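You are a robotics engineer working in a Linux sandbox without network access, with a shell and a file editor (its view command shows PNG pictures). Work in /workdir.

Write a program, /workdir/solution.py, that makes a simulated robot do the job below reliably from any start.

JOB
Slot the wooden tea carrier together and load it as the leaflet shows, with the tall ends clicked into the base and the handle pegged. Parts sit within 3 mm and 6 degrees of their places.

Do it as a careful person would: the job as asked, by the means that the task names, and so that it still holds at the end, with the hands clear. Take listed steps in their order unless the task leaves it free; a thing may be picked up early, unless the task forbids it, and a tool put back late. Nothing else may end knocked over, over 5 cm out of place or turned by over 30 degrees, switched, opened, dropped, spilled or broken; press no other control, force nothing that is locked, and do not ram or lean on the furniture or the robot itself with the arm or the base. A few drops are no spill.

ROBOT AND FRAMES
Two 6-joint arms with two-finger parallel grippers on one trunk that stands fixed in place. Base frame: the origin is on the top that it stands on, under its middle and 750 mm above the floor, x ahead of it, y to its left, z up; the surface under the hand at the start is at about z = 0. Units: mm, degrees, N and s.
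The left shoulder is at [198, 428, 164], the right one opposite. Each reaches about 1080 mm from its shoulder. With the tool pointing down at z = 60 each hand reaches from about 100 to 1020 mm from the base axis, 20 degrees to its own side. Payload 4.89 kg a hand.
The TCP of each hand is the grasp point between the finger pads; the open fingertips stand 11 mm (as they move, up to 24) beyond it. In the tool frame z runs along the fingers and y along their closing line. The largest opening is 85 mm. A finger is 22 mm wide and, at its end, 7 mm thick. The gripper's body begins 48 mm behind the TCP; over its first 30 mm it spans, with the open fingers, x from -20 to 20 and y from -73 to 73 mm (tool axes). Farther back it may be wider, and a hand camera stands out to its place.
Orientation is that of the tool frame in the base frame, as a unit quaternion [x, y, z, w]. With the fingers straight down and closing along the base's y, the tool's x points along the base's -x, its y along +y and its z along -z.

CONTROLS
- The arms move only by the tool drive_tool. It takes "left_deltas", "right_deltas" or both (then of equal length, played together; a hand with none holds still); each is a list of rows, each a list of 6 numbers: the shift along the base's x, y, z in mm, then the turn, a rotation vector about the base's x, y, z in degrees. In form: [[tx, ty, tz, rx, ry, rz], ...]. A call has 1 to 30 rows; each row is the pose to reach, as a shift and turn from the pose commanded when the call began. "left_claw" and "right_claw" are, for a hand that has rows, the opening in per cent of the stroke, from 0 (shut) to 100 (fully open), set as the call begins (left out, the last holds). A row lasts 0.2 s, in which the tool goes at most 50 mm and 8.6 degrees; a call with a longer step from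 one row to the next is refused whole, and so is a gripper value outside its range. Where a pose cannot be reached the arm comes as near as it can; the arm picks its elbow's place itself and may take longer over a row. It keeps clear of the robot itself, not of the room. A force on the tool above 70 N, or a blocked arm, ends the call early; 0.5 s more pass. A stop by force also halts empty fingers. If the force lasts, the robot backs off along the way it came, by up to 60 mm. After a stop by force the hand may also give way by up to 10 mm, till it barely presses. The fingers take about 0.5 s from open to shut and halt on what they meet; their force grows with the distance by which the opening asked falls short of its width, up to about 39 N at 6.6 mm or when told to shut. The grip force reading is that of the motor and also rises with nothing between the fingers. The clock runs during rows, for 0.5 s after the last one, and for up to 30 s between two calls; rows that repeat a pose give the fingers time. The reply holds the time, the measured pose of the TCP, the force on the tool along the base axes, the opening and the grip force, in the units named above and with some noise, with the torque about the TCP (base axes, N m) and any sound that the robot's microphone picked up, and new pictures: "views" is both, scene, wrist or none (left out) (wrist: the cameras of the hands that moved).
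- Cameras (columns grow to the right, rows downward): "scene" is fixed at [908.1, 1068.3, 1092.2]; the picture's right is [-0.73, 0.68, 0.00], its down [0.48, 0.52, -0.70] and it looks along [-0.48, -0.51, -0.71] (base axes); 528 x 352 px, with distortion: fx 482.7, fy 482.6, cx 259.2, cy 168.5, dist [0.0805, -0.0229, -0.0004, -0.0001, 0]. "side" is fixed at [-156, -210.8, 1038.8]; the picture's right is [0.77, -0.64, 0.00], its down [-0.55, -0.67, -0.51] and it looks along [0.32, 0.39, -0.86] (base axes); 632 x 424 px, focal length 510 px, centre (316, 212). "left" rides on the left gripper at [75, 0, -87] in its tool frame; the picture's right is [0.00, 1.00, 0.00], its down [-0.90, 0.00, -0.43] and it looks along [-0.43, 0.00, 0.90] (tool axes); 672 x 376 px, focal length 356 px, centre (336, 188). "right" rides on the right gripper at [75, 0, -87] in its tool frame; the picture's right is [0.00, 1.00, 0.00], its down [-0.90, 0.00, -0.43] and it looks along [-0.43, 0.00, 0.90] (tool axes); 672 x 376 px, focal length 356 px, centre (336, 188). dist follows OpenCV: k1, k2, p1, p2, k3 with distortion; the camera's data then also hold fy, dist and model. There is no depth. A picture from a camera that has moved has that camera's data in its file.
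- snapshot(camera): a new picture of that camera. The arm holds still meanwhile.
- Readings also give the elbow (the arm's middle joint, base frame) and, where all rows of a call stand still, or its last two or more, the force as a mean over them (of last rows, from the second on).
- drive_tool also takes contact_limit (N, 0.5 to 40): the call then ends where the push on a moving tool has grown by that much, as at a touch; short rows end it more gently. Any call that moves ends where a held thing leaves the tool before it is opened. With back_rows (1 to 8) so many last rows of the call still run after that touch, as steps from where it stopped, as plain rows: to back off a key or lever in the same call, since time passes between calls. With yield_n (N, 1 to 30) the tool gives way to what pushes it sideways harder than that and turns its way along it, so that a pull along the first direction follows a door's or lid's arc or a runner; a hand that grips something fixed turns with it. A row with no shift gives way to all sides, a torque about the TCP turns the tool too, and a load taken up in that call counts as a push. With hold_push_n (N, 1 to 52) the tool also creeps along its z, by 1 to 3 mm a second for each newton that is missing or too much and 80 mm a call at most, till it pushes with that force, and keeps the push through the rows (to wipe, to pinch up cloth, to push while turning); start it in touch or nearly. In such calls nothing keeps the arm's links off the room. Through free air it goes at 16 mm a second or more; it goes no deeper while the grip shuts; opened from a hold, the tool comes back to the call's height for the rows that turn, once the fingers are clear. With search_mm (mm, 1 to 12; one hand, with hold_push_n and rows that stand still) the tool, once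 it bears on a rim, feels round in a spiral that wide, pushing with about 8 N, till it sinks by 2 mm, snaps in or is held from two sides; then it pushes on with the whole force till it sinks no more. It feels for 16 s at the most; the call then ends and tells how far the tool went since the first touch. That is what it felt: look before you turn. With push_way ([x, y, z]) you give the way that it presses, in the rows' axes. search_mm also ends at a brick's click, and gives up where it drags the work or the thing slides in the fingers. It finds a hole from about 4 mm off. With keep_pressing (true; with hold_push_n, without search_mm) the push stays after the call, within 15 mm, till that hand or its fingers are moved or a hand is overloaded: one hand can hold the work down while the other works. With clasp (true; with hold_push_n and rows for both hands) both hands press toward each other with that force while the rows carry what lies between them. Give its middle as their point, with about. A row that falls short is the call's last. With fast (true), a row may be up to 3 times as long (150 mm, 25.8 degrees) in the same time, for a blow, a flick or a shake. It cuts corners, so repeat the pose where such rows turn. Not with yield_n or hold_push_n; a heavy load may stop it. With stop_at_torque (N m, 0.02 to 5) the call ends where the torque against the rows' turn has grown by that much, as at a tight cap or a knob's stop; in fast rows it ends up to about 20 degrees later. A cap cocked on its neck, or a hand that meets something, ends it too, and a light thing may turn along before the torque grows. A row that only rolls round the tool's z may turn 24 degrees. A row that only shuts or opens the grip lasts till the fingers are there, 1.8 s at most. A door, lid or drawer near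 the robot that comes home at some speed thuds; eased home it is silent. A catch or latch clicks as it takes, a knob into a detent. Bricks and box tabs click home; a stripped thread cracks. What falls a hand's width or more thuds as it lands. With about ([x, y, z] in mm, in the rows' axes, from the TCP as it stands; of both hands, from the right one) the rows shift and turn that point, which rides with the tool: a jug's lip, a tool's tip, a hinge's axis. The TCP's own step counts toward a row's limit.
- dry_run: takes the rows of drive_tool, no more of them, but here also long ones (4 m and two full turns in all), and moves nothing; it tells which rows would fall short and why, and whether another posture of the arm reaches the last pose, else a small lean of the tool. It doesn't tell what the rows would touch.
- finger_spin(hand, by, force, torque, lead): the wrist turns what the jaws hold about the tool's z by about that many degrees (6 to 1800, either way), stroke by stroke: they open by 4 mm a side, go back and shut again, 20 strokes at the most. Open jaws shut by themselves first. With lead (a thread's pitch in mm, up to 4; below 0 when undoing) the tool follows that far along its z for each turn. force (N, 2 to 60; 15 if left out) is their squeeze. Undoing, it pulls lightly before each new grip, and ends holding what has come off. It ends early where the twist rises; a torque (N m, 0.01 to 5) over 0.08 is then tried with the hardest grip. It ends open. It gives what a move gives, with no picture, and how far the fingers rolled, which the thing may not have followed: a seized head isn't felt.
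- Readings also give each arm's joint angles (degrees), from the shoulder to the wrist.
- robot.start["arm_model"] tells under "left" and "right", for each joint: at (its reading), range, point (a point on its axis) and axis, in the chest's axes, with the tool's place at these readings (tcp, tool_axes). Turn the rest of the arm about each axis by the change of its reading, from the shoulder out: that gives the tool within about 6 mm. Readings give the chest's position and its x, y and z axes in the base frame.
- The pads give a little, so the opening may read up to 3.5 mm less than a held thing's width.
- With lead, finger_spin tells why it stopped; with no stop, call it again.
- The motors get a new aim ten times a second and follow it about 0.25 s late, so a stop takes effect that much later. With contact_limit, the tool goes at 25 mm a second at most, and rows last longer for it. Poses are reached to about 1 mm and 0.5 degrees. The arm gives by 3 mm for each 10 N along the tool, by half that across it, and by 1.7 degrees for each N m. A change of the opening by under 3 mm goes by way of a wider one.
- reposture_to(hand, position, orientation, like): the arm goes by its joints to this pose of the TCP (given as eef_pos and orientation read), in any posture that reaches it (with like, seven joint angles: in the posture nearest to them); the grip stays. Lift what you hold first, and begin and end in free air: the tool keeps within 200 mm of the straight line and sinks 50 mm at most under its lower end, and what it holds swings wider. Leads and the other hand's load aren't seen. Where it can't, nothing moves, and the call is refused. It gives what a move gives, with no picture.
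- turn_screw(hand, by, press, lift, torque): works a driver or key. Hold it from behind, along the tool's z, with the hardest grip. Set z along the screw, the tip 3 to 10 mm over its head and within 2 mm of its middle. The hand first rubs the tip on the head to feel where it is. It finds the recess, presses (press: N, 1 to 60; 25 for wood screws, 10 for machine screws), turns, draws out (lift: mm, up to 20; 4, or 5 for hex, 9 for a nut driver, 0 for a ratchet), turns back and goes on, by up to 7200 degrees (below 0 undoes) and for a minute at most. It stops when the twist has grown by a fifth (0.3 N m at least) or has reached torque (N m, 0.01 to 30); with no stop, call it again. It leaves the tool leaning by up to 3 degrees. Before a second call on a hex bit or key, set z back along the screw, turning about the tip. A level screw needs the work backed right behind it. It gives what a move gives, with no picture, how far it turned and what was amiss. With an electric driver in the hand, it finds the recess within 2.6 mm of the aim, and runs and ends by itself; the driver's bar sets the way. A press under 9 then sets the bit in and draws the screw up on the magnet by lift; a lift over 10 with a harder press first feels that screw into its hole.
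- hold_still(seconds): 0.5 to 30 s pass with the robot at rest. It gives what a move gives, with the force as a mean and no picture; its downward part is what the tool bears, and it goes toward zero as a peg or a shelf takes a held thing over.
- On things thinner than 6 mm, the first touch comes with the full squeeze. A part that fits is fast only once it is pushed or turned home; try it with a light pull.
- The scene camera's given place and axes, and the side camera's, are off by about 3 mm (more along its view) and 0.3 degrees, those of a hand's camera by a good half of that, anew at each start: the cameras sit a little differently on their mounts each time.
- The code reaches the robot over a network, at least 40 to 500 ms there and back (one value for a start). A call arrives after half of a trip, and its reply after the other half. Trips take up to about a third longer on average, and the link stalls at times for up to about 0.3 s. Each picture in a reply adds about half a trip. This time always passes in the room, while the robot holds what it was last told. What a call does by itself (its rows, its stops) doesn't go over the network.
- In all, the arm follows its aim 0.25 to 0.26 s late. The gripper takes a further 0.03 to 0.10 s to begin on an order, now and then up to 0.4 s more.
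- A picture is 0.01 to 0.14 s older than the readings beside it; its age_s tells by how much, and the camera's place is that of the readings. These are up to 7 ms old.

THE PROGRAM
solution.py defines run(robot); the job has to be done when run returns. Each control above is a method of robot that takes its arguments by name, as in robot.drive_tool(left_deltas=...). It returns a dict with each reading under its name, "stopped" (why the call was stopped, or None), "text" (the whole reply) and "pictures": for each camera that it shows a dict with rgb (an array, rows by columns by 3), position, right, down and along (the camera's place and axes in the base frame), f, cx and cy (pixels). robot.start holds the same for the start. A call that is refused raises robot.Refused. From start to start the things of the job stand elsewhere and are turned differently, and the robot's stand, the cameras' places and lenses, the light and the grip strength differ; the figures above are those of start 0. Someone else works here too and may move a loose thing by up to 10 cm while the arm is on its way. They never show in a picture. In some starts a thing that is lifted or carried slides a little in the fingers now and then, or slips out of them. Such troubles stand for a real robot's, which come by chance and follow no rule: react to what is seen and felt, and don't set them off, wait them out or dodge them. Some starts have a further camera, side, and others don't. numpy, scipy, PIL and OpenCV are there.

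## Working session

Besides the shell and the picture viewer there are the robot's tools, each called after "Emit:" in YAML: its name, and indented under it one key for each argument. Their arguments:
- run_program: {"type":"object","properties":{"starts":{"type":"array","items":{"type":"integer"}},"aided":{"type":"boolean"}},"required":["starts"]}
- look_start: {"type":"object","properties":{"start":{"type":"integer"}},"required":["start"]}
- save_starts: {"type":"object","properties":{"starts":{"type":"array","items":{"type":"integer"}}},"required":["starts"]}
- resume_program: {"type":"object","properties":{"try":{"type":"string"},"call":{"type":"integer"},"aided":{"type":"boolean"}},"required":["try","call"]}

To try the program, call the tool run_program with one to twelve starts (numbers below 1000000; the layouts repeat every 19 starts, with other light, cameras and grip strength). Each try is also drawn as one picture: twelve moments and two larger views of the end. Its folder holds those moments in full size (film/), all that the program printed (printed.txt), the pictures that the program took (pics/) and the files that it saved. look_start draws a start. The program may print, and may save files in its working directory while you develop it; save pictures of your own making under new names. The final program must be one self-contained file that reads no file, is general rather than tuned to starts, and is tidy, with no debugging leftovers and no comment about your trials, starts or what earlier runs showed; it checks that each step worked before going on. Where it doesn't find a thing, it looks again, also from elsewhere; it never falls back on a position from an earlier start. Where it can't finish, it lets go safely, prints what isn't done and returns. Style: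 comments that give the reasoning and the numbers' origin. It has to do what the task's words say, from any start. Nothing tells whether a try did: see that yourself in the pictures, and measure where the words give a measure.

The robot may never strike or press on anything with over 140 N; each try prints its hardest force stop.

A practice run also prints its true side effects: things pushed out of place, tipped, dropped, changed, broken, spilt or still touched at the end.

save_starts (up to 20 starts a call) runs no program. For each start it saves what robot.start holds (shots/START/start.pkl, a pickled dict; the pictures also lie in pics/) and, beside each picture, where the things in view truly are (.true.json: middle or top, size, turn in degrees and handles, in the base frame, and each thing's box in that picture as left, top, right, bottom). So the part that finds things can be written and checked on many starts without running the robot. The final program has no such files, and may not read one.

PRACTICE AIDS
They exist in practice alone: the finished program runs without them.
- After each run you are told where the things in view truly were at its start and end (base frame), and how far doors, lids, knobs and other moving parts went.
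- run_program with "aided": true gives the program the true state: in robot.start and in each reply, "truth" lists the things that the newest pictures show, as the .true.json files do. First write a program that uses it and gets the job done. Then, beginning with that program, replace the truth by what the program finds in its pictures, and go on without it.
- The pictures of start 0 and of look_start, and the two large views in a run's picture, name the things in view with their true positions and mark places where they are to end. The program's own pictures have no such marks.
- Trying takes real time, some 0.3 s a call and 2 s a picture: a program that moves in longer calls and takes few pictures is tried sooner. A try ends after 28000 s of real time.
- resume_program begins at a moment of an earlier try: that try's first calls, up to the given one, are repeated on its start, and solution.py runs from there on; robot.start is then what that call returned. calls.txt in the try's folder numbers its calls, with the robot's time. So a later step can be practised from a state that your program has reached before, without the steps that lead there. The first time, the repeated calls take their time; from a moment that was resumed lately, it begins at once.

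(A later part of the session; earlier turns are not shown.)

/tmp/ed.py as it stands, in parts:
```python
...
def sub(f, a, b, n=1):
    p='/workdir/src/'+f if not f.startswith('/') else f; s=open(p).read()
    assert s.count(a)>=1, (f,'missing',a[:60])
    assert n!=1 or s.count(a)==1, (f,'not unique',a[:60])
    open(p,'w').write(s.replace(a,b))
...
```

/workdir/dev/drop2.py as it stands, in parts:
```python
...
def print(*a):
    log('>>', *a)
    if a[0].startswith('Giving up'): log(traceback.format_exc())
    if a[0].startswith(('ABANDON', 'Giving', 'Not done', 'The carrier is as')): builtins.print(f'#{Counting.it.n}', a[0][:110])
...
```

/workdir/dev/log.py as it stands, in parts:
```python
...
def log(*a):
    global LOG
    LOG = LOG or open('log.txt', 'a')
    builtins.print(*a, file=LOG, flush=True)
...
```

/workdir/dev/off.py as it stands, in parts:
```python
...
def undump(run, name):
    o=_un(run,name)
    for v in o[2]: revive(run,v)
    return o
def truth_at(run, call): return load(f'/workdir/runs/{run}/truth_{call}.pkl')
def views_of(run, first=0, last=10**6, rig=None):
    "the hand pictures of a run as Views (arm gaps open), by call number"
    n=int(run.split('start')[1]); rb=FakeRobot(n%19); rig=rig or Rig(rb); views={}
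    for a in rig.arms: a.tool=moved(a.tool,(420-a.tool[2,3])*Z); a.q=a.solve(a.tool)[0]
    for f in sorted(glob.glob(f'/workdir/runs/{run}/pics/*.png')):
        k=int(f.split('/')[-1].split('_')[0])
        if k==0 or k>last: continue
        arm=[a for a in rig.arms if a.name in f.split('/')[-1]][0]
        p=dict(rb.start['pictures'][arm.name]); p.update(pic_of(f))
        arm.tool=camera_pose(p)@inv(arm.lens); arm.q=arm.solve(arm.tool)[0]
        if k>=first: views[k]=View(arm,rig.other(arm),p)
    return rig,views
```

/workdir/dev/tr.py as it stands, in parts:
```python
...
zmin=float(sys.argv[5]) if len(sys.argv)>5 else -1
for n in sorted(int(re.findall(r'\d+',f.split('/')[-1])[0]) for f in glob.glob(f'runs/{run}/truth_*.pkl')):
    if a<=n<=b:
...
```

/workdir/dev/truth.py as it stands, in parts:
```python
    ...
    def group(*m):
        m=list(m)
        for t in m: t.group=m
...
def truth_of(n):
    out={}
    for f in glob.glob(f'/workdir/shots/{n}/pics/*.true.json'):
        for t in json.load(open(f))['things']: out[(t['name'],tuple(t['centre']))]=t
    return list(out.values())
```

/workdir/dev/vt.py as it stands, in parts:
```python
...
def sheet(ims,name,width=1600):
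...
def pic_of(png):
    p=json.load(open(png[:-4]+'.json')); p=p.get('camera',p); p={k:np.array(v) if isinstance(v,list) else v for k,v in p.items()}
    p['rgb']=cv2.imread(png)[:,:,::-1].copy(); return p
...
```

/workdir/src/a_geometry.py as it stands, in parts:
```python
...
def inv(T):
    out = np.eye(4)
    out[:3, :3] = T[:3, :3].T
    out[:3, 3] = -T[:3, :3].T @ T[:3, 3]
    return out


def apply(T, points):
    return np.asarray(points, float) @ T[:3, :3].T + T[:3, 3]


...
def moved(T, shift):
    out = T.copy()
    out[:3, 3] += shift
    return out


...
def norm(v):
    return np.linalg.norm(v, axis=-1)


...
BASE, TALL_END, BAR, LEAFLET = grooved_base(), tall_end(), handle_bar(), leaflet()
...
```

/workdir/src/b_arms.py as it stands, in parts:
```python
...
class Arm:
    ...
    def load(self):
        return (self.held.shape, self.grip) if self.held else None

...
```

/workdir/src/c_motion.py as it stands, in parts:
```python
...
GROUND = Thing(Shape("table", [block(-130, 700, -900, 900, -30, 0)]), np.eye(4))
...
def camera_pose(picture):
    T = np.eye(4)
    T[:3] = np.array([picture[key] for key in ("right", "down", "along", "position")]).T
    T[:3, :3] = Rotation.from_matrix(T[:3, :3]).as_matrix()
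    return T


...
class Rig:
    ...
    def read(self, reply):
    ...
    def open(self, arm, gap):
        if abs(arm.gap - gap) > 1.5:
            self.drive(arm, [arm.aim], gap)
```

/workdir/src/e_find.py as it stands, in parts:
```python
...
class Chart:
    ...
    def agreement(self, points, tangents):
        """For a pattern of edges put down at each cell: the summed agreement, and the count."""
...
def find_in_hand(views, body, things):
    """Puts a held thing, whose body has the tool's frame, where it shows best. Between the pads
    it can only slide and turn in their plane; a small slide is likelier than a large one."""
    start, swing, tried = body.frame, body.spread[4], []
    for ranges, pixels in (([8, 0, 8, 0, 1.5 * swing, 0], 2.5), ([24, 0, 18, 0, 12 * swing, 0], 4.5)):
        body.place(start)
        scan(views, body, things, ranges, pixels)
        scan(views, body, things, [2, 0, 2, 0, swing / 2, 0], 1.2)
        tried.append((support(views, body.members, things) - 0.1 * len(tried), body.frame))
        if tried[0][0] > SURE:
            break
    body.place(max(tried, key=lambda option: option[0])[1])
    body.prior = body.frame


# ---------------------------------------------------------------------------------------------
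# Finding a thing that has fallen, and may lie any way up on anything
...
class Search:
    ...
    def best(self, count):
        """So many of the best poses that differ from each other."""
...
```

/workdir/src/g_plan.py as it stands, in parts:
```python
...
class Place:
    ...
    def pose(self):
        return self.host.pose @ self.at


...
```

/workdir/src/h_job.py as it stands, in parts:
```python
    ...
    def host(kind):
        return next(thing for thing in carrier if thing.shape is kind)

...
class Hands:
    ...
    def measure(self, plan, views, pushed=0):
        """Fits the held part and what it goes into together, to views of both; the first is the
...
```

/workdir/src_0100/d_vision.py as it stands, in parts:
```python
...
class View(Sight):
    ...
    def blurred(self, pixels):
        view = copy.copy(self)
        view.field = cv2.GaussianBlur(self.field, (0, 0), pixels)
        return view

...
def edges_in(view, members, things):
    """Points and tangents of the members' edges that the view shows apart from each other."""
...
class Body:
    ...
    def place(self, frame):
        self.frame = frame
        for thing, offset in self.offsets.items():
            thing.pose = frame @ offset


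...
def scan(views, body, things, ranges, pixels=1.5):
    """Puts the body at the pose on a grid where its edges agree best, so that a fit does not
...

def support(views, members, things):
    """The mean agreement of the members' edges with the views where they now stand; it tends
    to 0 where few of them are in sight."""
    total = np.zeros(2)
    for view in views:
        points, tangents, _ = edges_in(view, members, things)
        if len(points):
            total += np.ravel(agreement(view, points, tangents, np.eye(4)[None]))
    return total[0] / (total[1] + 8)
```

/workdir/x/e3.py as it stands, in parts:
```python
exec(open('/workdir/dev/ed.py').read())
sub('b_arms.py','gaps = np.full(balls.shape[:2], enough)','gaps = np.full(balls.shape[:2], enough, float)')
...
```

```bash
cd /workdir; sed -n 1,227p src/e_find.py
```

```text
# ---------------------------------------------------------------------------------------------
# Finding things anywhere on the table
# ---------------------------------------------------------------------------------------------

TABLE = (-100.0, 740.0), (-640.0, 920.0)  # x and y of the part that is searched
# Edges agree by 0.5 to 0.9 where a thing is, by 0.3 if it is far and dim, and by 0.45 at the
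# most where another thing mimics it from afar.
DOUBTFUL, PRESENT, SURE = 0.25, 0.38, 0.55

# Colours as ranges of log(red / blue) and log(red / green), wide enough for the cameras' casts.
TINTS = {CUP: ((-0.2, 0.6), (-0.2, 0.2)), CREAMER: ((-0.25, 0.9), (-0.2, 0.4)),
         POT: ((-2, -0.15), (-1, 0)), LID: ((-2, -0.3), (-1, -0.1)),
         PEG: ((0.3, 1.6), (0.1, 0.7)), RAIL: ((0.3, 2), (0.42, 2)), TALL_END: ((0.4, 2), (0.2, 0.9)),
         **dict.fromkeys((CROSS, CENTRE, BAR), ((0.12, 1.1), (-0.02, 0.4)))}


def tinted(shape, colours):
    """Which of the colours a thing may have."""
    levels = np.log(colours + 14.0)
    tints, (low, high) = levels[..., :1] - levels[..., [2, 1]], np.transpose(TINTS[shape])
    return np.all((tints > low) & (tints < high), -1)


def ring_points(radius, z):
    return [(radius * np.cos(a), radius * np.sin(a), z) for a in np.arange(12) * np.pi / 6]


SKINS = {CUP: ring_points(26, 68), CREAMER: ring_points(21, 74), POT: ring_points(25, 58),
         LID: ring_points(18, 8), PEG: ring_points(2, 40), RAIL: beads((-100, 0, 41), (100, 0, 41), 20)}


def right_colour(views, thing, things):
    """Whether a thing has its colour in most of the views that show it."""
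    if thing.shape not in SKINS:
        return True
    points, right = apply(thing.pose, SKINS[thing.shape]), []
    for view in views:
        seen = view.sees(points, [other for other in things if other is not thing])
        columns, rows = np.round(view.project(points[seen])).astype(int).T
        right += list(tinted(thing.shape, view.rgb[rows, columns]))
    return len(right) > 0 and np.mean(right) > 0.4


class Chart:
    """The views redrawn on the table's grid as if all in them lay at one height. What truly
    lies at that height falls on the same cells in all of them."""

    def __init__(self, views, things, height, region, cell=2.0):
        self.cell = cell
        self.xs, self.ys = (np.arange(low, high, cell) for low, high in region)
        points = np.stack(np.meshgrid(self.xs, self.ys, [height]), -1)[:, :, 0]
        self.edges = np.zeros(points.shape[:2], np.complex64)
        self.count = np.zeros(points.shape[:2], np.float32)
        self.warmth = np.zeros(points.shape[:2], np.float32)  # red above blue, as of bare wood
        for view in views:
            coarse = points[2::5, 2::5]
            seen = view.sees(coarse.reshape(-1, 3), things).reshape(coarse.shape[:2])
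            seen = cv2.resize(seen.astype(np.float32), points.shape[1::-1]) > 0.7
            if seen.any():
                box = ndimage.find_objects(seen.astype(int))[0]
                rgb = cv2.remap(view.rgb, view.project(points[box]).astype(np.float32), None,
                                cv2.INTER_LINEAR, borderMode=cv2.BORDER_REPLICATE)
                self.edges[box] += seen[box] * (edge_field(rgb) @ (1, 1j))
                self.warmth[box] += seen[box] * (rgb[..., 0].astype(float) - rgb[..., 2])
                self.count[box] += seen[box]

    def agreement(self, points, tangents):
        """For a pattern of edges put down at each cell: the summed agreement, and the count."""
        cells = np.round(points[:, :2] / self.cell).astype(int)
        reach = np.abs(cells).max()
        kernel = np.zeros((2 * reach + 1, 2 * reach + 1), np.complex64)
        kernel[cells[:, 1] + reach, cells[:, 0] + reach] = -(tangents[:, :2] @ (1, 1j)) ** 2

        def spread(values, weights):
            return cv2.filter2D(np.ascontiguousarray(values), -1, np.ascontiguousarray(weights),
                                borderType=cv2.BORDER_CONSTANT)

        return np.array([spread(self.edges.real, kernel.real) + spread(self.edges.imag, kernel.imag),
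                         spread(self.count, np.abs(kernel))])

    def peaks(self, scores, least, yaws=0):
        """Poses on the table where the scores are highest for 12 mm around, the best first."""
        tops = (scores == ndimage.maximum_filter(scores, int(24 / self.cell))) & (scores > least)
        rows, columns = np.argwhere(tops)[np.argsort(-scores[tops])[:80]].T
        yaws = np.broadcast_to(yaws, scores.shape)[rows, columns]
        return [pose(x, y, 0, yaw) for x, y, yaw in zip(self.xs[columns], self.ys[rows], yaws)]


class Kit:
    """Things that stand together, as (shape, pose in the first one's frame); the heights of
    their clearest edges, and the turn after which they look the same."""

    def __init__(self, members, heights, period=0, number=1):
        self.members, self.heights, self.period, self.number = members, heights, period, number
        self.shape = members[0][0]

    def at(self, frame):
        group = [Thing(shape, frame @ offset) for shape, offset in self.members]
        for thing in group:
            thing.group, thing.fallen = group, tilt_of(frame) > 45
        return group

    def pattern(self, height):
        """Points and tangents of the level top edges at one height, but for those of filled slots."""
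        group, rows = self.at(HERE), []
        for thing in group:
            s = thing.shape.samples
            points = apply(thing.pose, s[:, :3])
            free = gaps_to([other for other in group if other is not thing], np.insert(points, 3, 0, 1)[:, None]) > 3
            top = (np.maximum(s[:, 8], s[:, 11]) > 0.9) & (np.abs(points[:, 2] - height) < 1.5)
            rows.append(np.c_[points, s[:, 3:6] @ thing.pose[:3, :3].T][free & top])
        return np.hsplit(np.vstack(rows), 2)


HERE = np.eye(4)
KITS = [Kit([(BASE, HERE)], [18], 180),
        Kit([(END_RACK, HERE)] + [(TALL_END if abs(y) > 20 else CROSS, pose(0, y, RACK_FLOOR))
                                  for y in END_SLOTS], [18, 57], 180),
        Kit([(RAIL_RACK, HERE)] + [(CENTRE if y < 0 else RAIL, pose(0, y, RACK_FLOOR))
                                   for y in RAIL_SLOTS], [18, 47], 360),
        Kit([(BAR, pose(z=BAR_REST))], [38], 180), Kit([(BAR_RACK, HERE)], [24], 180),
        Kit([(CUP, HERE)], [68], number=4), Kit([(POT, HERE)], [58]), Kit([(LID, HERE)], [10, 26]),
        Kit([(CREAMER, HERE)], [74]), Kit([(PEG, HERE)], [], number=2)]
LYING = pose(z=7, pitch=90) @ pose(z=-36)  # a peg on its side, about the middle of its head


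def edge_guesses(views, things, kit, region):
    """A list, in a list, of the poses at which a kit's top edges agree best with the charts."""
    layers = [(Chart(views, things, height, region, 3.5 if kit.period else 2.0), *kit.pattern(height))
              for height in kit.heights]
    chart = layers[0][0]
    best, best_yaw = np.full(chart.count.shape, -1.0), np.zeros(chart.count.shape)
    for yaw in np.arange(0, min(kit.period, 180) or 1, 3.0):
        turn = pose(yaw=yaw)
        total, count = sum(layer.agreement(apply(turn, points), apply(turn, tangents))
                           for layer, points, tangents in layers)
        scores = total / (count + 0.5 * sum(len(points) for _, points, _ in layers))
        best_yaw[scores > best] = yaw
        best = np.maximum(best, scores)
    return [chart.peaks(best, 0.1, best_yaw)]


def peg_guesses(views, things, region):
    """Lists of poses of a standing and of a lying peg, where a spot of its head's size is warmer
    than its surroundings. It is too small to be told by its edges alone."""
    guesses = []
    for height, posture in ((40, HERE), (7, LYING)):
        chart = Chart(views, things, height, region)
        spot, around = (cv2.GaussianBlur(chart.warmth, (0, 0), width / chart.cell)
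                        / (cv2.GaussianBlur(chart.count, (0, 0), width / chart.cell) + 0.2) for width in (4, 14))
        guesses.append([at @ posture for at in chart.peaks((spot - around) * (chart.count > 0), 6)])
    return guesses


def overlaps(thing, others):
    """Whether a thing would stand inside one of the others."""
    low, high = thing.shape.low, thing.shape.high
    core = [(low + high) / 2 + (high - low) * np.array(share) for share in itertools.product(
        (-0.3, 0, 0.3), (-0.3, 0, 0.3), (-0.4, 0, 0.3))]
    return gaps_to(others, np.c_[apply(thing.pose, core), np.ones(len(core))][None])[0] < 0


def find_spout(views, body, things):
    """Spins the creamer to where it shows best. A scan would turn its contour along with it.
    Where the spout is hidden all turns do equally well, and then the belief holds."""
    start, views, scores = body.frame, [view.blurred(1) for view in views], {}
    for yaw in range(-180, 180, 5):
        body.place(start @ pose(yaw=yaw))
        scores[yaw] = support(views, body.members, things) - 0.03 * min(abs(yaw) / 60, 1)
    body.place(start @ pose(yaw=max(scores, key=scores.get)))
    body.prior = body.frame


def fit_on_table(views, group, things, reach, swing):
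    """Fits things that stand or lie on the table as one, within `reach` mm and `swing` degrees
    of their poses, and returns how well their edges then agree."""
    first = group[0]
    frame = pose(*(apply(first.pose, (0, 0, 36)) if first.shape is PEG else first.middle)[:2])
    spout = first.shape is CREAMER and not swing
    body = Body(group, [4, 4, 0, 0, 0, 10 if swing or spout else 0], frame)
    scan(views, body, things, [reach, reach, 0, 0, 0, swing])
    if spout:
        find_spout(views, body, things)
    fit(views, [body], things)
    return support(views, group, things)


def sightings(views, things, kit, region=TABLE):
    """(agreement, things) for the places among the known things where a kit seems to stand,
    the likeliest first."""
    found = []
    for guesses in edge_guesses(views, things, kit, region) if kit.heights else peg_guesses(views, things, region):
        free = (guess for guess in guesses if not overlaps(kit.at(guess)[0], things))
        for guess in itertools.islice(free, kit.number + (1 if kit.period else 3)):
            swing = 180 if tilt_of(guess) > 45 else 3 if kit.period else 0
            for turn in (0, 180) if kit.period == 360 else (0,):
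                group = kit.at(guess @ pose(yaw=turn))
                score = fit_on_table(views, group, things, 5, swing)
                if all(right_colour(views, thing, things + group) for thing in group):
                    found.append((score, group))
    return sorted(found, key=lambda sighting: -sighting[0])


def find_leaflet(views):
    """The leaflet, as the place of a white border with something darker outside; or None."""
    def border(inset):
        up = np.array([0.5, 0, 0.866])
        corners = [up * v + Y * u for u, v in ((inset - 210, 300), (inset - 210, inset),
                                               (210 - inset, inset), (210 - inset, 300))]
        return np.vstack([np.linspace(start, end, 11) for start, end in zip(corners, corners[1:])])

    frames = pose(520, 140) @ grid_of([140, 600, 0, 0, 0, 12], [8, 12, 1, 1, 1, 3])
    total = np.zeros((2, len(frames)))
    for view in views:
        white = view.rgb.min(2) / np.float32(255)
        for part in np.array_split(np.arange(len(frames)), 8):
            inner, outer = (view.project(border(inset) @ frames[part, :3, :3].transpose(0, 2, 1)
                                         + frames[part, None, :3, 3]).astype(np.float32) for inset in (10, -10))
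            seen = view.inside(inner) & view.inside(outer)
            step = cv2.remap(white, inner, None, cv2.INTER_LINEAR) - cv2.remap(white, outer, None, cv2.INTER_LINEAR)
            total[:, part] += np.sum(step * seen, 1), np.sum(seen, 1)
    leaflet = Thing(LEAFLET, frames[np.argmax(total[0] / (total[1] + 20))])
    return leaflet if fit_on_table(views, [leaflet], [], 14, 3) > PRESENT else None
```

```bash
cd /workdir; sed -n 160,335p src/a_geometry.py; sed -n 376,428p src/a_geometry.py
```

```text
    def distance(self, points):
        heights = points @ self.normals.T - self.offsets
        side, cap = heights[..., :-2].max(-1), heights[..., -2:].max(-1)
        outside = np.hypot(np.maximum(side, 0), np.maximum(cap, 0))
        return outside + np.minimum(np.maximum(side, cap), 0)

    def hides(self, eye, points, grow):
        """Whether the solid, grown all round, stands between the eye and each point."""
        room = self.offsets + grow - self.normals @ eye
        rate = (points - eye) @ self.normals.T
        rate[np.abs(rate) < 1e-9] = 1e-9
        reach = room / rate
        enter = np.where(rate < 0, reach, 0).max(1)
        leave = np.where(rate > 0, reach, 1).min(1)
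        return np.maximum(enter, 0) < np.minimum(leave, 1)


def block(x0, x1, y0, y1, z0, z1):
    return Solid([(x0, y0), (x1, y0), (x1, y1), (x0, y1)], 2, z0, z1)


def drum(radius, z0, z1):
    angles = np.radians(np.arange(0, 360, 22.5))
    return Solid(radius * np.c_[np.cos(angles), np.sin(angles)], 2, z0, z1)


def mirrored(half):
    """An outline that is symmetric about its second axis, from its right half."""
    return list(half) + [(-a, b) for a, b in reversed(half)]


def outline_edges(outline, axis, low, high, hole=False):
    """Edges of a drawn-out outline as (start, end, one face's normal, the other's)."""
    outline = np.array(outline, float)
    sides = lift_outline(outward_normals(outline), axis, 0) * (-1 if hole else 1)
    lower, upper = (lift_outline(outline, axis, level) for level in (low, high))
    cap, edges = np.eye(3)[axis], []
    for i in range(len(outline)):
        j = (i + 1) % len(outline)
        edges += [(lower[i], lower[j], sides[i], -cap), (upper[i], upper[j], sides[i], cap)]
        if sides[i] @ sides[j] < 0.8:
            edges.append((lower[j], upper[j], sides[i], sides[j]))
    return edges


class Shape:
    """A thing's form in its own frame, whose origin is the middle of its foot.

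    edges are straight; rings are (x, radius, z, +1 for an outer or -1 for an inner rim, +1 if
    the flat face looks up); walls are (radius, z, radius, z) of turned surfaces, which show
    only their contour.
    """

    def __init__(self, name, solids, balls=(), edges=(), rings=(), walls=(), pitch=4.0):
        self.name, self.solids, self.walls = name, solids, walls
        self.balls = np.array(balls, float).reshape(-1, 4)
        self.corners = np.vstack([solid.corners for solid in solids])
        self.low, self.high = self.corners.min(0), self.corners.max(0)
        self.middle, self.radius = (self.low + self.high) / 2, norm(self.high - self.low) / 2
        self.box = np.array(list(itertools.product(*zip(self.low, self.high))))  # odd ones on top
        self.round = len(walls) > 0
        rows = []  # point, tangent, two normals, number of the edge
        for number, (start, end, first, second) in enumerate(edges):
            start, end = np.array(start, float), np.array(end, float)
            length = norm(end - start)
            along = (end - start) / length
            if length >= 5:  # shorter edges drown in the blur of their corners
                spacing = pitch if length > 20 else 1.5
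                rows += [np.r_[point, along, first, second, number]
                         for point in beads(start + 2 * along, end - 2 * along, spacing)]
        for number, (x, radius, z, outer, up) in enumerate(rings, len(edges)):
            for a in np.linspace(0, 2 * np.pi, int(np.clip(2.5 * radius, 20, 56)), False):
                out = np.array([np.cos(a), np.sin(a), 0])
                rows.append(np.r_[radius * out + (x, 0, z), np.cross(Z, out), outer * out, up * Z,
                                  number])
        self.samples = np.array(rows).reshape(-1, 13)

    def distance(self, points):
        return np.min([solid.distance(points) for solid in self.solids], 0)

    def edges_seen_from(self, eye):
        """Points, tangents and edge numbers of the edges that face the eye (own frame)."""
        s = self.samples
        sight = unit(eye - s[:, :3])
        s = s[np.maximum(np.sum(sight * s[:, 6:9], 1), np.sum(sight * s[:, 9:12], 1)) > 0.05]
        parts = [s[:, [0, 1, 2, 3, 4, 5, 12]]]
        away, heading = max(norm(eye[:2]), 1e-6), np.arctan2(eye[1], eye[0])
        for number, (r0, z0, r1, z1) in enumerate(self.walls):
            # The contour lies where the wall's normal is square to the line of sight.
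            slope = (r1 - r0) / (z1 - z0)
            cosine = (r0 + slope * (eye[2] - z0)) / away
            for side in (-1, 1) if abs(cosine) < 0.95 else ():
                a = heading + side * np.arccos(cosine)
                ends = [np.array([r * np.cos(a), r * np.sin(a), z]) for r, z in ((r0, z0), (r1, z1))]
                points = beads(*ends, 2.5)
                tail = np.r_[unit(ends[1] - ends[0]), -3 * number - side - 2]
                parts.append(np.c_[points, np.tile(tail, (len(points), 1))])
        s = np.vstack(parts)
        return s[:, :3], s[:, 3:6], s[:, 6]


def balls_along(path, radius, spacing):
    return [(*point, radius) for start, end in zip(path, path[1:])
            for point in beads(start, end, spacing)]


# The kit's sizes, measured on hand-camera pictures redrawn on a millimetre grid.
BASE_TOP, GROOVE_FLOOR = 18.0, 8.0
END_GROOVE, CROSS_GROOVE, RAIL_NOTCH = 114.0, 38.0, 74.0  # from the carrier's middle
WINDOW = 115.0     # the middle of a tall end's 20 x 16 window above its foot
PEG_HOLE = 130.0   # from the bar's middle
PEG_SHAFT = 24.0   # the length of a peg below its head
RACK_FLOOR, BAR_REST = 5.0, 24.0  # where boards stand in their racks and the bar lies on its own
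END_SLOTS, RAIL_SLOTS = (-60, -20, 20, 60), (-40, 0, 40)


def notched(level, depth, places):
    """Outline points, toward -x, of 9 mm notches with 2.5 mm chamfers; depth < 0 cuts down."""
    lip = np.sign(depth) * 2.5
    return [(x + dx, level + dz) for x in sorted(places, reverse=True) for dx, dz in (
        (7, 0), (4.5, lip), (4.5, depth), (-4.5, depth), (-4.5, lip), (-7, 0))]


def board(name, outline, pieces, holes=()):
    """An 8 mm board along x. The solid pieces are convex and leave the notches filled."""
    edges = outline_edges(outline, 1, -4, 4)
    for hole in holes:
        edges += outline_edges(hole, 1, -4, 4, hole=True)
    balls = []
    for piece in pieces:
        piece = np.array(piece, float)
        inner = lift_outline(piece - 4 * np.sign(piece - piece.mean(0)), 1, 0)
        balls += balls_along([*inner, inner[0]], 4.5, 14)
    return Shape(name, [Solid(piece, 1, -4, 4) for piece in pieces], balls, edges)


def plain_board(name, half, height, top=(), bottom=()):
    outline = ([(half, 0), (half, height)] + notched(height, -21, top)
               + [(-half, height), (-half, 0)] + notched(0, 21.5, bottom)[::-1])
    return board(name, outline, [mirrored([(half, 0), (half, height)])])


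def tall_end():
    neck = [(25, 100), (22.5, 125), (19.5, 131), (13, 134)]
    outline = mirrored([(90, 0), (90, 52)] + notched(52, -21, [RAIL_NOTCH]) + [(55, 52)] + neck)
    pieces = [mirrored([(90, 0), (90, 52)]), mirrored([(55, 52), (25, 100)]), mirrored(neck)]
    return board("tall end", outline, pieces, [mirrored([(10, WINDOW - 8), (10, WINDOW + 8)])])


def grooved_base():
    def top_edges(x, half_x, half_y, hole):
        outline = [(x + a * half_x, b * half_y) for a, b in ((-1, -1), (1, -1), (1, 1), (-1, 1))]
        edges = outline_edges(outline, 2, 0, BASE_TOP, hole)
        return [edge for edge in edges if min(edge[0][2], edge[1][2]) > 0]

    edges = top_edges(0, 134, 98, False)
    for x in (-END_GROOVE, -CROSS_GROOVE, CROSS_GROOVE, END_GROOVE):
        edges += top_edges(x, 4.5, 90.6, True)
    rim = [(x, y, 10) for x, y in ((-125, -89), (125, -89), (125, 89), (-125, 89), (-125, -89))]
    return Shape("base", [block(-134, 134, -98, 98, 0, BASE_TOP)], balls_along(rim, 9.5, 12), edges)


def handle_bar():
    outline = mirrored([(146, -9), (149, -6), (149, 6), (146, 9)])
    edges = outline_edges(outline, 2, 0, 14)
    edges = [edge for edge in edges if max(abs(edge[0][0]), abs(edge[1][0])) < 149]
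    for end in (-1, 1):  # the tips are chamfered by 3 mm all round
        edges += [((149 * end, -6, z), (149 * end, 6, z), end * X, up * Z)
                  for z, up in ((11, 1), (3, -1))]
        edges += [((149 * end, 6 * side, 3), (149 * end, 6 * side, 11), end * X, side * Y)
                  for side in (-1, 1)]
    return Shape("handle bar", [block(-146, 146, -9, 9, 0, 14)],
                 balls_along([(-141, 0, 7), (141, 0, 7)], 9, 12), edges,
                 rings=[(x, 4.4, 14, -1, 1) for x in (-PEG_HOLE, PEG_HOLE)])

                  [(26.5, 3, 26.5, 25), (26, 31, 21, 53)], edges)


BASE, TALL_END, BAR, LEAFLET = grooved_base(), tall_end(), handle_bar(), leaflet()
CROSS = plain_board("cross board", 90, 52, top=(-RAIL_NOTCH, 0, RAIL_NOTCH))
CENTRE = plain_board("centre board", 108, 42, bottom=(-CROSS_GROOVE, CROSS_GROOVE))
RAIL = plain_board("side rail", 128, 42,
                   bottom=(-END_GROOVE, -CROSS_GROOVE, CROSS_GROOVE, END_GROOVE))
END_RACK = rack("end rack", 99, 77, 18, END_SLOTS, 92.5)
RAIL_RACK = rack("rail rack", 135, 57, 18, RAIL_SLOTS, 130.5)
BAR_RACK = rack("bar rack", 110, 36, BAR_REST)
PEG = turned("peg", [(3.7, 0, PEG_SHAFT), (7.5, PEG_SHAFT, 50)],
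             [(6.8, 49, 1, 1), (7.3, PEG_SHAFT + 0.5, 1, -1), (2.2, 0, 1, -1)],
             [(7.5, 25, 7.5, 46), (3.7, 5, 3.7, 20)])
CUP = turned("cup", [(22, 0, 20), (25.5, 20, 40), (27.5, 40, 68)],
             [(27.5, 68, 1, 1), (24.3, 68, -1, 1)], [(22.5, 4, 27.3, 40), (27.5, 44, 27.5, 65)])
POT = turned("sugar pot", [(27, 0, 58)],
             [(27, 58, 1, 1), (23.5, 58, -1, 1), (26.5, 1.5, 1, -1)], [(27, 5, 27, 55)])
CREAMER = creamer()
LID = turned("lid", [(27, 0, 10), (7.5, 10, 27)],
             [(26.8, 10, 1, 1), (27, 7, 1, -1), (7.3, 26, 1, 1)], [(7.5, 15, 7.5, 24)])

BOARDS, CROCKERY = (TALL_END, CROSS, CENTRE, RAIL), (CUP, POT, CREAMER, LID)

# The camera mast between the arms: foot, bracket and pole.
MAST = Shape("mast", [drum(56, 0, 75), block(-120, 80, -34, 34, 70, 112),
                      Solid([(-21, 100), (15, 100), (-210, 1050), (-246, 1050)], 1, -18, 18)])


class Thing:
    """Something on the table, in a hand or in the carrier, and where it is believed to be."""

    def __init__(self, shape, at):
        self.shape, self.pose = shape, at
        self.name = shape.name
        self.group = [self]  # the things that it stands in or with, itself included
        self.fallen = False  # whether it may lie any way up, and on anything

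    @property
    def middle(self):
        return apply(self.pose, self.shape.middle)

    @property
    def balls(self):
        return np.c_[apply(self.pose, self.shape.balls[:, :3]), self.shape.balls[:, 3]]

    def leave(self):
        self.group.remove(self)
        self.group = [self]

    def join(self, host):
        self.group = host.group
        self.group.append(self)
```

```bash
cd /workdir; cat dev/b5.py; cat dev/b6.py | head -50; cat dev/vt.py | head -40; ls -d runs/03[0-8]* | awk -F_ '{print $1}' | sort | uniq -c; du -sh runs; df -h /workdir | tail -1
```

```text
"b5.py [patch.py]: survey scores of racks and creamer, and the creamer's error in the carrier and in the hand"
exec(open('/workdir/dev/off.py').read())
import multiprocessing as mp
cv2.setNumThreads(1)
for a in sys.argv[1:]:
    if a.endswith('.py'): exec(open(a).read())
def surv(n):
    run=f'036_start{n}'; rig,views=views_of(run,last=60); views=[views[k] for k in sorted(views)][:7]
    things=KEEP_OUT+[find_leaflet(views)]; out=[]
    for kit in KITS[:3]+KITS[5:7]+KITS[8:9]:
        s=sightings(views,things,kit)
        if kit.shape in (END_RACK,RAIL_RACK,CREAMER): out+=[0,0] if not s else [s[0][0], max([c for c,g in s if norm(g[0].middle-s[0][1][0].middle)>20 or (kit.period==360 and g is not s[0][1] and abs(wrap(yaw_of(g[0].pose)-yaw_of(s[0][1][0].pose)))>90)],default=0)]
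        for c,g in s[:kit.number]: things+=g
    return out
def err(f):
    run,name=f.split('/')[-2],f.split('/')[-1][:-4]; job,thing,views=undump(run,name)
    ts=[t for v in views for t in (truth_at(run,v.call) if os.path.exists(f'/workdir/runs/{run}/truth_{v.call}.pkl') else [])]
    c=[t for t in ts if 'creamer' in t['name']]; b=[t for t in ts if t['name']=='grooved base']
    if not c or not b: return None
    e=job.error_of(thing,views); base=job.carrier[0]
    d=(apply(thing.pose,(0,0,37))-base.middle)-(np.array(c[-1]['centre'])-b[-1]['centre'])
    return [*(thing.pose[:3,:3].T@d)[:2],wrap(yaw_of(thing.pose)-yaw_of(base.pose)-90-(c[-1]['yaw']-b[-1]['yaw']),180),support(views,[thing],job.rig.things),e is None]
with mp.Pool(2) as p:
    if 'err' not in sys.argv:
        S=np.array(p.map(surv,range(89,101),1)); "all" in sys.argv and print(S); print('best   end, rail, creamer min/mean',S[:,::2].min(0),S[:,::2].mean(0),'second max',S[:,1::2].max(0),'least lead',(S[:,::2]-S[:,1::2]).min(0))
    E=np.array([e for e in p.map(err,sorted(glob.glob('/workdir/runs/03[34]*/c*_cre.pkl')),1) if e])
    print(len(E),'mean',E.mean(0),'sd',E.std(0),'max',np.abs(E).max(0),'min sup',E[:,3].min())
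"b6.py [patch.py]: the creamer's yaw from single views on the table, begun at a random yaw; and in the carrier"
exec(open('/workdir/dev/off.py').read())
import multiprocessing as mp
cv2.setNumThreads(1)
for a in sys.argv[1:]:
    if a.endswith('.py'): exec(open(a).read())
RIG={}; BONUS=float(os.environ.get('B',0.02))
def view(run,f):
    n=int(run.split('start')[1])%19
    if n not in RIG: rb=FakeRobot(n); RIG[n]=rb,Rig(rb)
    rb,rig=RIG[n]; arm=[a for a in rig.arms if a.name in f.split('/')[-1]][0]; o=rig.other(arm)
    o.q=np.r_[0 if 0 else (120 if o.name=='left' else -120),TUCKED]; o.tool=o.tools(o.q)[0] if o.tools(o.q).ndim==3 else o.tools(o.q)
    p=dict(rb.start['pictures'][arm.name]); p.update(pic_of(f)); arm.tool=camera_pose(p)@inv(arm.lens); arm.q=arm.solve(arm.tool)[0]; arm.gap=61
    return View(arm,o,p)
def one(k):
    run,f,c,yaw,d,down=R[k]; v=view(run,f); r=np.random.default_rng(k); t=Thing(CREAMER,pose(c[0],c[1],0,yaw))
    fit_on_table([v],[t],[],5,0); s0=support([v],[t],[]); at=t.pose
    t.pose=pose(*(at[:2,3]+r.uniform(-3,3,2)),0,yaw+r.uniform(-3,3) if 'near' in sys.argv else r.uniform(-180,180)); t0=time.process_time()
    s=fit_on_table([v],[t],[],9,0)
    return d,down,s0,s,wrap(yaw_of(t.pose)-yaw),time.process_time()-t0
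def err(f):
    run,name=f.split('/')[-2],f.split('/')[-1][:-4]; job,thing,views=undump(run,name); r=np.random.default_rng(len(f)+int(name[1:4]))
    ts=[t for v in views for t in (truth_at(run,v.call) if os.path.exists(f'/workdir/runs/{run}/truth_{v.call}.pkl') else [])]
    c=[t for t in ts if 'creamer' in t['name']]; b=[t for t in ts if t['name']=='grooved base']
    if not c or not b: return None
    thing.pose=job.carrier[0].pose@job.places[thing]@pose(yaw=0 if 'near' in sys.argv else r.uniform(-180,180))
    e=job.error_of(thing,views); base=job.carrier[0]
    d=(apply(thing.pose,(0,0,37))-base.middle)-(np.array(c[-1]['centre'])-b[-1]['centre'])
    return [*(thing.pose[:3,:3].T@d)[:2],wrap(yaw_of(thing.pose)-yaw_of(base.pose)-90-(c[-1]['yaw']-b[-1]['yaw']),180),support(views,[thing],job.rig.things),e is None,f]
R=load('/workdir/dev/cases6.pkl')
with mp.Pool(2) as p:
    if 'err' not in sys.argv:
        S=np.array(p.map(one,range(len(R)),8)); np.save('/tmp/b6.npy',S); ok=S[:,2]>PRESENT
        for lo,hi in ((0,150),(150,250),(250,350),(350,470)):
            m=ok&(S[:,0]>lo)&(S[:,0]<hi); e=np.abs(S[m,4]); print(lo,hi,m.sum(),'>6',(e>6).sum(),'>15',(e>15).sum(),'rms of rest',np.sqrt(np.mean(e[e<6]**2)).round(2),'sup',S[m,3].mean().round(2),'cpu',S[m,5].mean().round(2))
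    if 'table' not in sys.argv:
        F=[e for e in p.map(err,sorted(glob.glob('/workdir/runs/03[347]*/c*_cre.pkl')),1) if e]; E=np.array([e[:5] for e in F],float); g=E[:,4]==0
        print(len(E),'None',(~g).sum(),'sd',E[g].std(0)[:3],'mean',E[g].mean(0)[:4],'yaw>3',(np.abs(E[g,2])>3).sum(),'>6',(np.abs(E[g,2])>6).sum())
        if 'all' in sys.argv: [print(e[5][14:],np.round(e[:4],1),e[4]) for e in F if e[4] or abs(e[2])>3]
import sys, glob, pickle, time
src=''.join(open(f).read() for f in sorted(glob.glob('/workdir/src/*.py')))
exec(src)
np.set_printoptions(precision=2, suppress=True, linewidth=170)
def load(f): return pickle.load(open(f,'rb'))
class FakeRobot:
    def __init__(s,n=0): s.start=load(f'/workdir/shots/{n}/start.pkl')
    class Refused(Exception): pass
def view_of(f, rig):
    d=load(f); rig.read(d['read']); p=d['pic']
    arm=min(rig.arms,key=lambda a:norm(a.tool[:3,3]-p['position']))
    arm.tool=moved(camera_pose(p)@inv(arm.lens),arm.level*Z)
    return View(arm,rig.other(arm),p)
SH={'grooved base':BASE,'tall end':TALL_END,'cross board':CROSS,'centre board':CENTRE,'side rail':RAIL,'handle bar':BAR,'locking peg':PEG,'flowered tea cup':CUP,'steel creamer':CREAMER,'blue sugar pot':POT,'blue pot lid':LID}
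def draw(view, members, things=(), s=2, crop=None, gain=1.0):
    im=(255*(view.rgb[:,:,::-1]/255.)**(1/gain)).astype(np.uint8)
    im=cv2.resize(im,None,fx=s,fy=s,interpolation=cv2.INTER_CUBIC)
    P,T,E=edges_in(view,list(members),things)
    uv=(view.project(P)+.5)*s-.5
    for p in uv: cv2.circle(im,tuple(np.round(p*8).astype(int)),6,(0,255,0),-1,cv2.LINE_AA,3)
    if crop is not None and len(uv):
        a=np.maximum(uv.min(0)-crop*s,0).astype(int); b=(uv.max(0)+crop*s).astype(int); im=im[a[1]:b[1],a[0]:b[0]]
    return np.ascontiguousarray(im[::-1,::-1])
def sheet(ims,name,width=1600):
    rows=[];row=[];w=0
    for i in ims:
        if row and w+i.shape[1]>width: rows.append(row);row=[];w=0
        row.append(i);w+=i.shape[1]+3
    rows.append(row)
    rows=[np.hstack([np.pad(i,((0,max(j.shape[0] for j in r)-i.shape[0]+3),(0,3),(0,0))) for i in r]) for r in rows]
    W=max(r.shape[1] for r in rows)
    cv2.imwrite(f'/workdir/v/{name}.png',np.vstack([np.pad(r,((0,0),(0,W-r.shape[1]),(0,0))) for r in rows]))
def pp(T): return np.r_[T[:3,3],Rotation.from_matrix(T[:3,:3]).as_euler('ZYX',degrees=True)]
exec(open('/workdir/dev/truth.py').read())
def pic_of(png):
    p=json.load(open(png[:-4]+'.json')); p=p.get('camera',p); p={k:np.array(v) if isinstance(v,list) else v for k,v in p.items()}
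    p['rgb']=cv2.imread(png)[:,:,::-1].copy(); return p
def survey_of(n):
    d=sorted(glob.glob(f'/workdir/runs/007_start{n}')+glob.glob(f'/workdir/runs/010_start{n}'))[-1]
    rb=FakeRobot(n); rig=Rig(rb); views=[]
      1 runs/030
      8 runs/032
     12 runs/033
     12 runs/034
     12 runs/036
     12 runs/037
     12 runs/038
7.9G	runs
/dev/vda        252G  9.4G   72G  12% /
```

```bash
cd /workdir; cp -r src src_0500; cat > /tmp/e1.py <<'E'
exec(open('/workdir/dev/ed.py').read())
sub('d_vision.py','''def support(views, members, things):
    """The mean agreement of the members' edges with the views where they now stand; it tends
    to 0 where few of them are in sight."""
    total = np.zeros(2)
    for view in views:
        points, tangents, _ = edges_in(view, members, things)
        if len(points):
            total += np.ravel(agreement(view, points, tangents, np.eye(4)[None]))
''','''def support(views, members, things, but_along=(0, 0, 0)):
    """The mean agreement of the members' edges with the views where they now stand; it tends
    to 0 where few of them are in sight. Edges along one direction can be left out."""
    total = np.zeros(2)
    for view in views:
        points, tangents, _ = edges_in(view, members, things)
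        if len(points):
            total += np.ravel(agreement(view, points, tangents, np.eye(4)[None], np.abs(tangents @ but_along) < 0.9))
''')
sub('e_find.py','''def fit_on_table(''','''def find_lengthwise(views, body, things, reach=30):
    """Slides a wooden part along itself to where its ends, notches and holes show best. Its long
    edges agree anywhere along it, and drown those in a scan."""
    start, views, scores = body.frame, [view.blurred(1) for view in views], {}
    along = body.members[0].pose[:3, 0]
    for shift in np.arange(-reach, reach + 1, 1.5):
        body.place(moved(start, shift * along))
        scores[shift] = support(views, body.members, things, along) - 0.1 * min(abs(shift) / 10, 1)
    body.place(moved(start, max(scores, key=scores.get) * along))
    body.prior = body.frame


def fit_on_table(''')
sub('e_find.py','''    body.place(max(tried, key=lambda option: option[0])[1])
    body.prior = body.frame
''','''    body.place(max(tried, key=lambda option: option[0])[1])
    body.prior = body.frame
    if not body.members[0].shape.round:
        find_lengthwise(views, body, things)
''')
E
python /tmp/e1.py
cat > dev/b7.py <<'E'
"b7.py [patch.py] [old] [kinds]: held wooden parts measured after a made-up slide along their length"
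exec(open('/workdir/dev/off.py').read())
import multiprocessing as mp
cv2.setNumThreads(1)
for a in sys.argv[1:]:
    if a.endswith('.py'): exec(open(a).read())
if 'old' in sys.argv: find_lengthwise=lambda *a,**k:None
C=[]
for f in sorted(glob.glob('/workdir/runs/03[478]*/log.txt')):
    for l in open(f):
        m=re.match(r' measured (m\d+) (handle bar|side rail|centre board|cross board|tall end) .*TRUE.*mine-true',l)
        if m: C.append((f.split('/')[-2],m[1],m[2]))
def one(k):
    run,name,kind=C[k]; hands,plan,views,kw=undump(run,name); thing,arm=plan.thing,plan.arm; r=np.random.default_rng(k)
    if plan.place.host is GROUND or plan.place.host.group[0].shape is not BASE: return None
    d=0 if 'near' in sys.argv else r.choice([-1,1])*r.uniform(5,22)
    thing.pose=thing.pose@pose(d); arm.grip=inv(arm.tool)@thing.pose; t0=time.process_time()
    hands.measure(plan,views,**kw); base=plan.place.host.group[0]
    ts=[t for v in views for t in truth_at(run,v.call)]; b=[t for t in ts if t['name']=='grooved base'][-1]
    t=min([t for t in ts if kind.split()[-1] in t['name'].split()[1:] and 'rack' not in t['name']],key=lambda t:norm(np.array(t['centre'])-thing.middle))
    e=thing.pose[:3,:3].T@((thing.middle-base.middle)-(np.array(t['centre'])-b['centre']))
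    return kind,run[4:],name,d,e,time.process_time()-t0
kinds=[a for a in sys.argv[1:] if a in ('bar','rail','centre','cross','tall')] or ['bar','rail','centre','cross','tall']
N=int(os.environ.get('N',40)); K=[]
for kind in kinds:
    ks=[k for k,c in enumerate(C) if kind in c[2]]; K+=[ks[i] for i in np.linspace(0,len(ks)-1,min(N,len(ks))).astype(int)]
K+=[k for k,c in enumerate(C) if c[0]=='038_start119' and 'bar' in c[2] and 'bar' in kinds and k not in K]
with mp.Pool(2) as p: S=[s for s in p.map(one,K,2) if s]
for kind in kinds:
    s=[x for x in S if kind in x[0]]; e=np.array([x[4] for x in s]); bad=np.abs(e[:,0])>2.5
    print(kind,len(s),'wrong',bad.sum(),'rms of rest',np.sqrt((e[~bad]**2).mean(0)),'cpu',round(np.mean([x[5] for x in s]),2))
    if 'all' in sys.argv: [print('   ',x[1],x[2],round(x[3],1),x[4]) for x in s if abs(x[4][0])>2.5]
E
time N=30 python dev/b7.py old; time N=30 python dev/b7.py all
```

```text
bar 37 wrong 6 rms of rest [0.7  0.6  2.46] cpu 0.58
rail 30 wrong 1 rms of rest [0.62 0.61 0.35] cpu 0.45
centre 29 wrong 1 rms of rest [0.6  0.51 1.48] cpu 0.36
cross 30 wrong 2 rms of rest [0.49 0.54 0.39] cpu 0.33
tall 4 wrong 0 rms of rest [1.16 0.88 2.67] cpu 0.34
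bar 37 wrong 0 rms of rest [0.67 0.57 2.25] cpu 0.71
rail 30 wrong 0 rms of rest [0.62 0.6  0.35] cpu 0.58
centre 29 wrong 1 rms of rest [0.59 0.51 1.48] cpu 0.47
    start106 m242 11.2 [10.46 -0.04 -5.53]
cross 30 wrong 2 rms of rest [0.49 0.54 0.39] cpu 0.46
    start106 m203 14.5 [10.47  0.09 -2.76]
    start115 m131 10.2 [ 7.8  -0.24  1.25]
tall 4 wrong 0 rms of rest [1.16 0.88 2.67] cpu 0.49
real	0m35.722s
user	1m3.616s
sys	0m1.793s

real	0m41.267s
user	1m20.226s
sys	0m0.954s
```

```bash
cd /workdir; time N=130 python dev/b7.py near all; grep -hE "measured (m242|m203) " runs/037_start106/log.txt | sed 's/  */ /g' | cut -c1-230;  grep -hE "measured (m131|m139) " runs/038_start115/log.txt | sed 's/  */ /g' | cut -c1-230
```

```text
bar 134 wrong 0 rms of rest [0.62 0.9  0.66] cpu 0.57
rail 128 wrong 6 rms of rest [0.58 0.56 0.7 ] cpu 0.45
    start77 m235 0 [ -4.03  -0.64 -13.92]
    start78 m244 0 [-2.89 -0.39  5.82]
    start101 m247 0 [  5.49   0.39 -10.62]
    start102 m274 0 [2.53 0.52 3.53]
    start113 m220 0 [13.71 -0.43  1.99]
    start120 m231 0 [-18.1   -0.48   1.53]
centre 83 wrong 0 rms of rest [0.66 0.53 1.04] cpu 0.37
cross 130 wrong 4 rms of rest [0.57 0.49 3.28] cpu 0.36
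    start82 m142 0 [-3.3  -0.14 11.06]
    start106 m203 0 [21.68 -0.   -0.56]
    start115 m131 0 [-3.79 -0.19 20.79]
    start117 m159 0 [-3.55  0.83 20.1 ]
tall 4 wrong 0 rms of rest [1.16 0.86 2.68] cpu 0.37
 measured m203 cross board 2 slip [ 0. 0.1 0.1 0. -0. -0.1] host [-0. -0. -0.1 0. ] sup [70 63] goal [-0.5 -0.5 -0.3 -0.1 0.2 -0.1] TRUE [-37.5 -0.8 25. ] tilt 0 yaw 0 mine-true [-0.1 0.4 -0.3] tilt 0.1
 measured m242 centre board 2 slip [ 0.4 -0. -0. 0. -0.3 0. ] host [ 0. 0. 0.3 -0. ] sup [71 66] goal [ 0.5 -0.1 -0.4 -0.1 -0.1 0.1] TRUE [ 0. 0. 30.] tilt 1 yaw 0 mine-true [ 0.4 -0.2 -0.4] tilt 0.2
 measured m131 cross board 2 slip [ 0.8 -0.1 -1.2 -0. 0.5 -0. ] host [ 0. -0.6 -0.4 -0.1] sup [54 49] goal [ 1.1 -0.3 0.9 0.3 -1. -0.4] TRUE [38. -0.9 25. ] tilt 0 yaw 0 mine-true [-0.1 0.3 0.9] tilt 1.1
real	2m1.771s
user	3m56.199s
sys	0m2.059s
```

```bash
cd /workdir; for c in 034_start77:m235 034_start78:m244 037_start101:m247 037_start102:m274 038_start113:m220 038_start120:m231 034_start82:m142 037_start106:m203 038_start117:m159; do r=${c%:*}; grep -hE "measured ${c#*:} " runs/$r/log.txt | sed 's/  */ /g; s/host \[[^]]*\]//' | cut -c1-220; done; N=130 python dev/b7.py near all old rail cross
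```

```text
 measured m235 side rail 2 slip [ 0.7 0. -4.4 0. 0.3 0.1]  sup [54 73] goal [ 0.1 -1.1 -0.7 0.4 -0.3 0.2] TRUE [ 1.4 74. 30. ] tilt 0 yaw 0 mine-true [-1.3 1.1 -0.6] tilt 0.4
 measured m244 side rail 2 slip [0.5 0.2 0.4 0. 0.3 0.1]  sup [54 65] goal [ 0. 0.5 0.1 0.2 -0.1 -0. ] TRUE [ -0.3 -74.7 30. ] tilt 0 yaw 0 mine-true [0.4 0.2 0.2] tilt 0.1
 measured m247 side rail 2 slip [ 0.2 0.2 1.6 0. -0.2 0.2]  sup [58 61] goal [-0.2 -0.3 -0.2 -0.2 -0. 0.1] TRUE [-0.2 74.1 30. ] tilt 0 yaw 0 mine-true [ 0.5 0.2 -0.2] tilt 0.1
 measured m274 side rail 2 slip [-0.1 0. -0.4 0. 0.6 0.1]  sup [56 75] goal [ 0.1 0.3 -0.1 -0.2 -0.1 -0.2] TRUE [-0.7 74. 30. ] tilt 0 yaw 0 mine-true [ 0.8 -0.5 0. ] tilt 0.4
 measured m220 side rail 2 slip [ 0.2 0.1 0.1 0. -0.4 0.1]  sup [55 68] goal [-0.3 -0.1 -0.5 0.2 -0.1 0.1] TRUE [ 0.1 -74. 30. ] tilt 0 yaw 0 mine-true [-0.4 -0.2 -0.5] tilt 0.1
 measured m231 side rail 2 slip [ 0.4 -0. 0.3 -0. -0.2 -0. ]  sup [61 59] goal [ 0.2 -0.3 -0.5 0. -0. -0. ] TRUE [ -0.1 -74.1 30. ] tilt 0 yaw 0 mine-true [ 0.3 -0.2 -0.3] tilt 0.2
 measured m142 cross board 2 slip [-0.7 -0.1 12.8 0.1 10.2 -0.1]  sup [36 22] goal [-6.2 -0.1 30.8 0.3 10.1 0.1] TRUE [-38. -0.3 44. ] tilt 1 yaw 0 mine-true [ 0.2 -1.3 11.5] tilt 10.1
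 measured m203 cross board 2 slip [ 0. 0.1 0.1 0. -0. -0.1]  sup [70 63] goal [-0.5 -0.5 -0.3 -0.1 0.2 -0.1] TRUE [-37.5 -0.8 25. ] tilt 0 yaw 0 mine-true [-0.1 0.4 -0.3] tilt 0.1
 measured m159 cross board 2 slip [ 0.1 0.1 -0.3 -0. -0.3 0.2]  sup [71 63] goal [-0.5 0.2 0. 0.1 0.1 -0.5] TRUE [38. 0.2 25. ] tilt 1 yaw 0 mine-true [0.4 0.3 0.1] tilt 0.5
rail 128 wrong 5 rms of rest [0.59 0.57 0.78] cpu 0.32
    start77 m235 0 [ -4.03  -0.64 -13.92]
    start78 m244 0 [-3.21 -0.42  5.78]
    start101 m247 0 [  5.49   0.39 -10.62]
    start113 m220 0 [-3.99 -0.38  2.33]
    start120 m231 0 [ 6.14 -0.51  3.15]
cross 130 wrong 3 rms of rest [0.57 0.49 3.27] cpu 0.23
    start82 m142 0 [-3.3  -0.14 11.06]
    start115 m131 0 [-3.79 -0.19 20.79]
    start117 m159 0 [-3.57  0.81 20.12]
```

```bash
cd /workdir; cat > /tmp/p1.py <<'E'
exec(open('/workdir/dev/off.py').read())
run='038_start122'
ims=[]
for f in sorted(glob.glob(f'runs/{run}/pics/*.true.json')):
    k=int(f.split('/')[-1].split('_')[0])
    if not 425<k<520: continue
    T=json.load(open(f)); T=T if isinstance(T,list) else T.get('things',T)
    for t in T:
        if 'peg' in t['name'] and t.get('tilt',0)>45:
            b=t['box']; cx,cy=(b[0]+b[2])//2,(b[1]+b[3])//2; r=max(b[2]-b[0],b[3]-b[1],30)*.8
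            im=cv2.imread(f.replace('.true.json','.png')); c=cv2.getRectSubPix(im,(int(2*r),int(2*r)),(float(cx),float(cy)))
            c=cv2.resize(c,(240,240),interpolation=cv2.INTER_CUBIC); cv2.putText(c,f'{k} {int(2*r)}',(3,14),0,.5,(0,255,0)); ims.append(c)
print(len(ims)); sheet(ims,'p',1500)
E
ls runs/038_start122/pics | head -4; python /tmp/p1.py
```

```text
000_left.json
000_left.png
000_right.json
000_right.png
0Traceback (most recent call last):
  File "/tmp/p1.py", line 13, in <module>
    print(len(ims)); sheet(ims,'p',1500)
                     ~~~~~^^^^^^^^^^^^^^
  File "<string>", line 30, in sheet
    return _nx.concatenate(arrs, 1, dtype=dtype, casting=casting)
           ~~~~~~~~~~~~~~~^^^^^^^^^^^^^^^^^^^^^^^^^^^^^^^^^^^^^^^
ValueError: need at least one array to concatenate
```

```bash
cd /workdir; cat > /tmp/p1.py <<'E'
exec(open('/workdir/dev/off.py').read())
ims=[]
for run in sys.argv[1:]:
  pics=sorted(f for f in glob.glob(f'runs/{run}/pics/*.png') if not f.split('/')[-1].startswith('000'))
  calls=sorted(int(f.split('_')[-1][:-4]) for f in glob.glob(f'runs/{run}/truth_*.pkl')); print(len(pics),len(calls))
  for f,k in zip(pics,calls):
    p=None
    for t in truth_at(run,k):
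        if 'peg' in t['name'] and t.get('tilt',0)>45:
            p=p or pic_of(f); c=apply(inv(camera_pose(p)),np.array(t['centre'],float))
            if not 0<c[2]<330: continue
            u=np.array([p['cx'],p['cy']])+p['f']*c[:2]/c[2]; r=p['f']*40/c[2]
            c=cv2.getRectSubPix(p['rgb'][:,:,::-1].copy(),(int(2*r),int(2*r)),tuple(map(float,u)))[::-1,::-1]
            c=cv2.resize(c,(200,200),interpolation=cv2.INTER_CUBIC); cv2.putText(c,f'{run[-3:]} {k} {int(2*r)}',(3,14),0,.5,(0,255,0)); ims.append(c)
print(len(ims)); sheet(ims[:35],'p',1500)
E
python /tmp/p1.py 038_start122 037_start103 038_start119
```

```text
199 199
146 146
163 163
204
```

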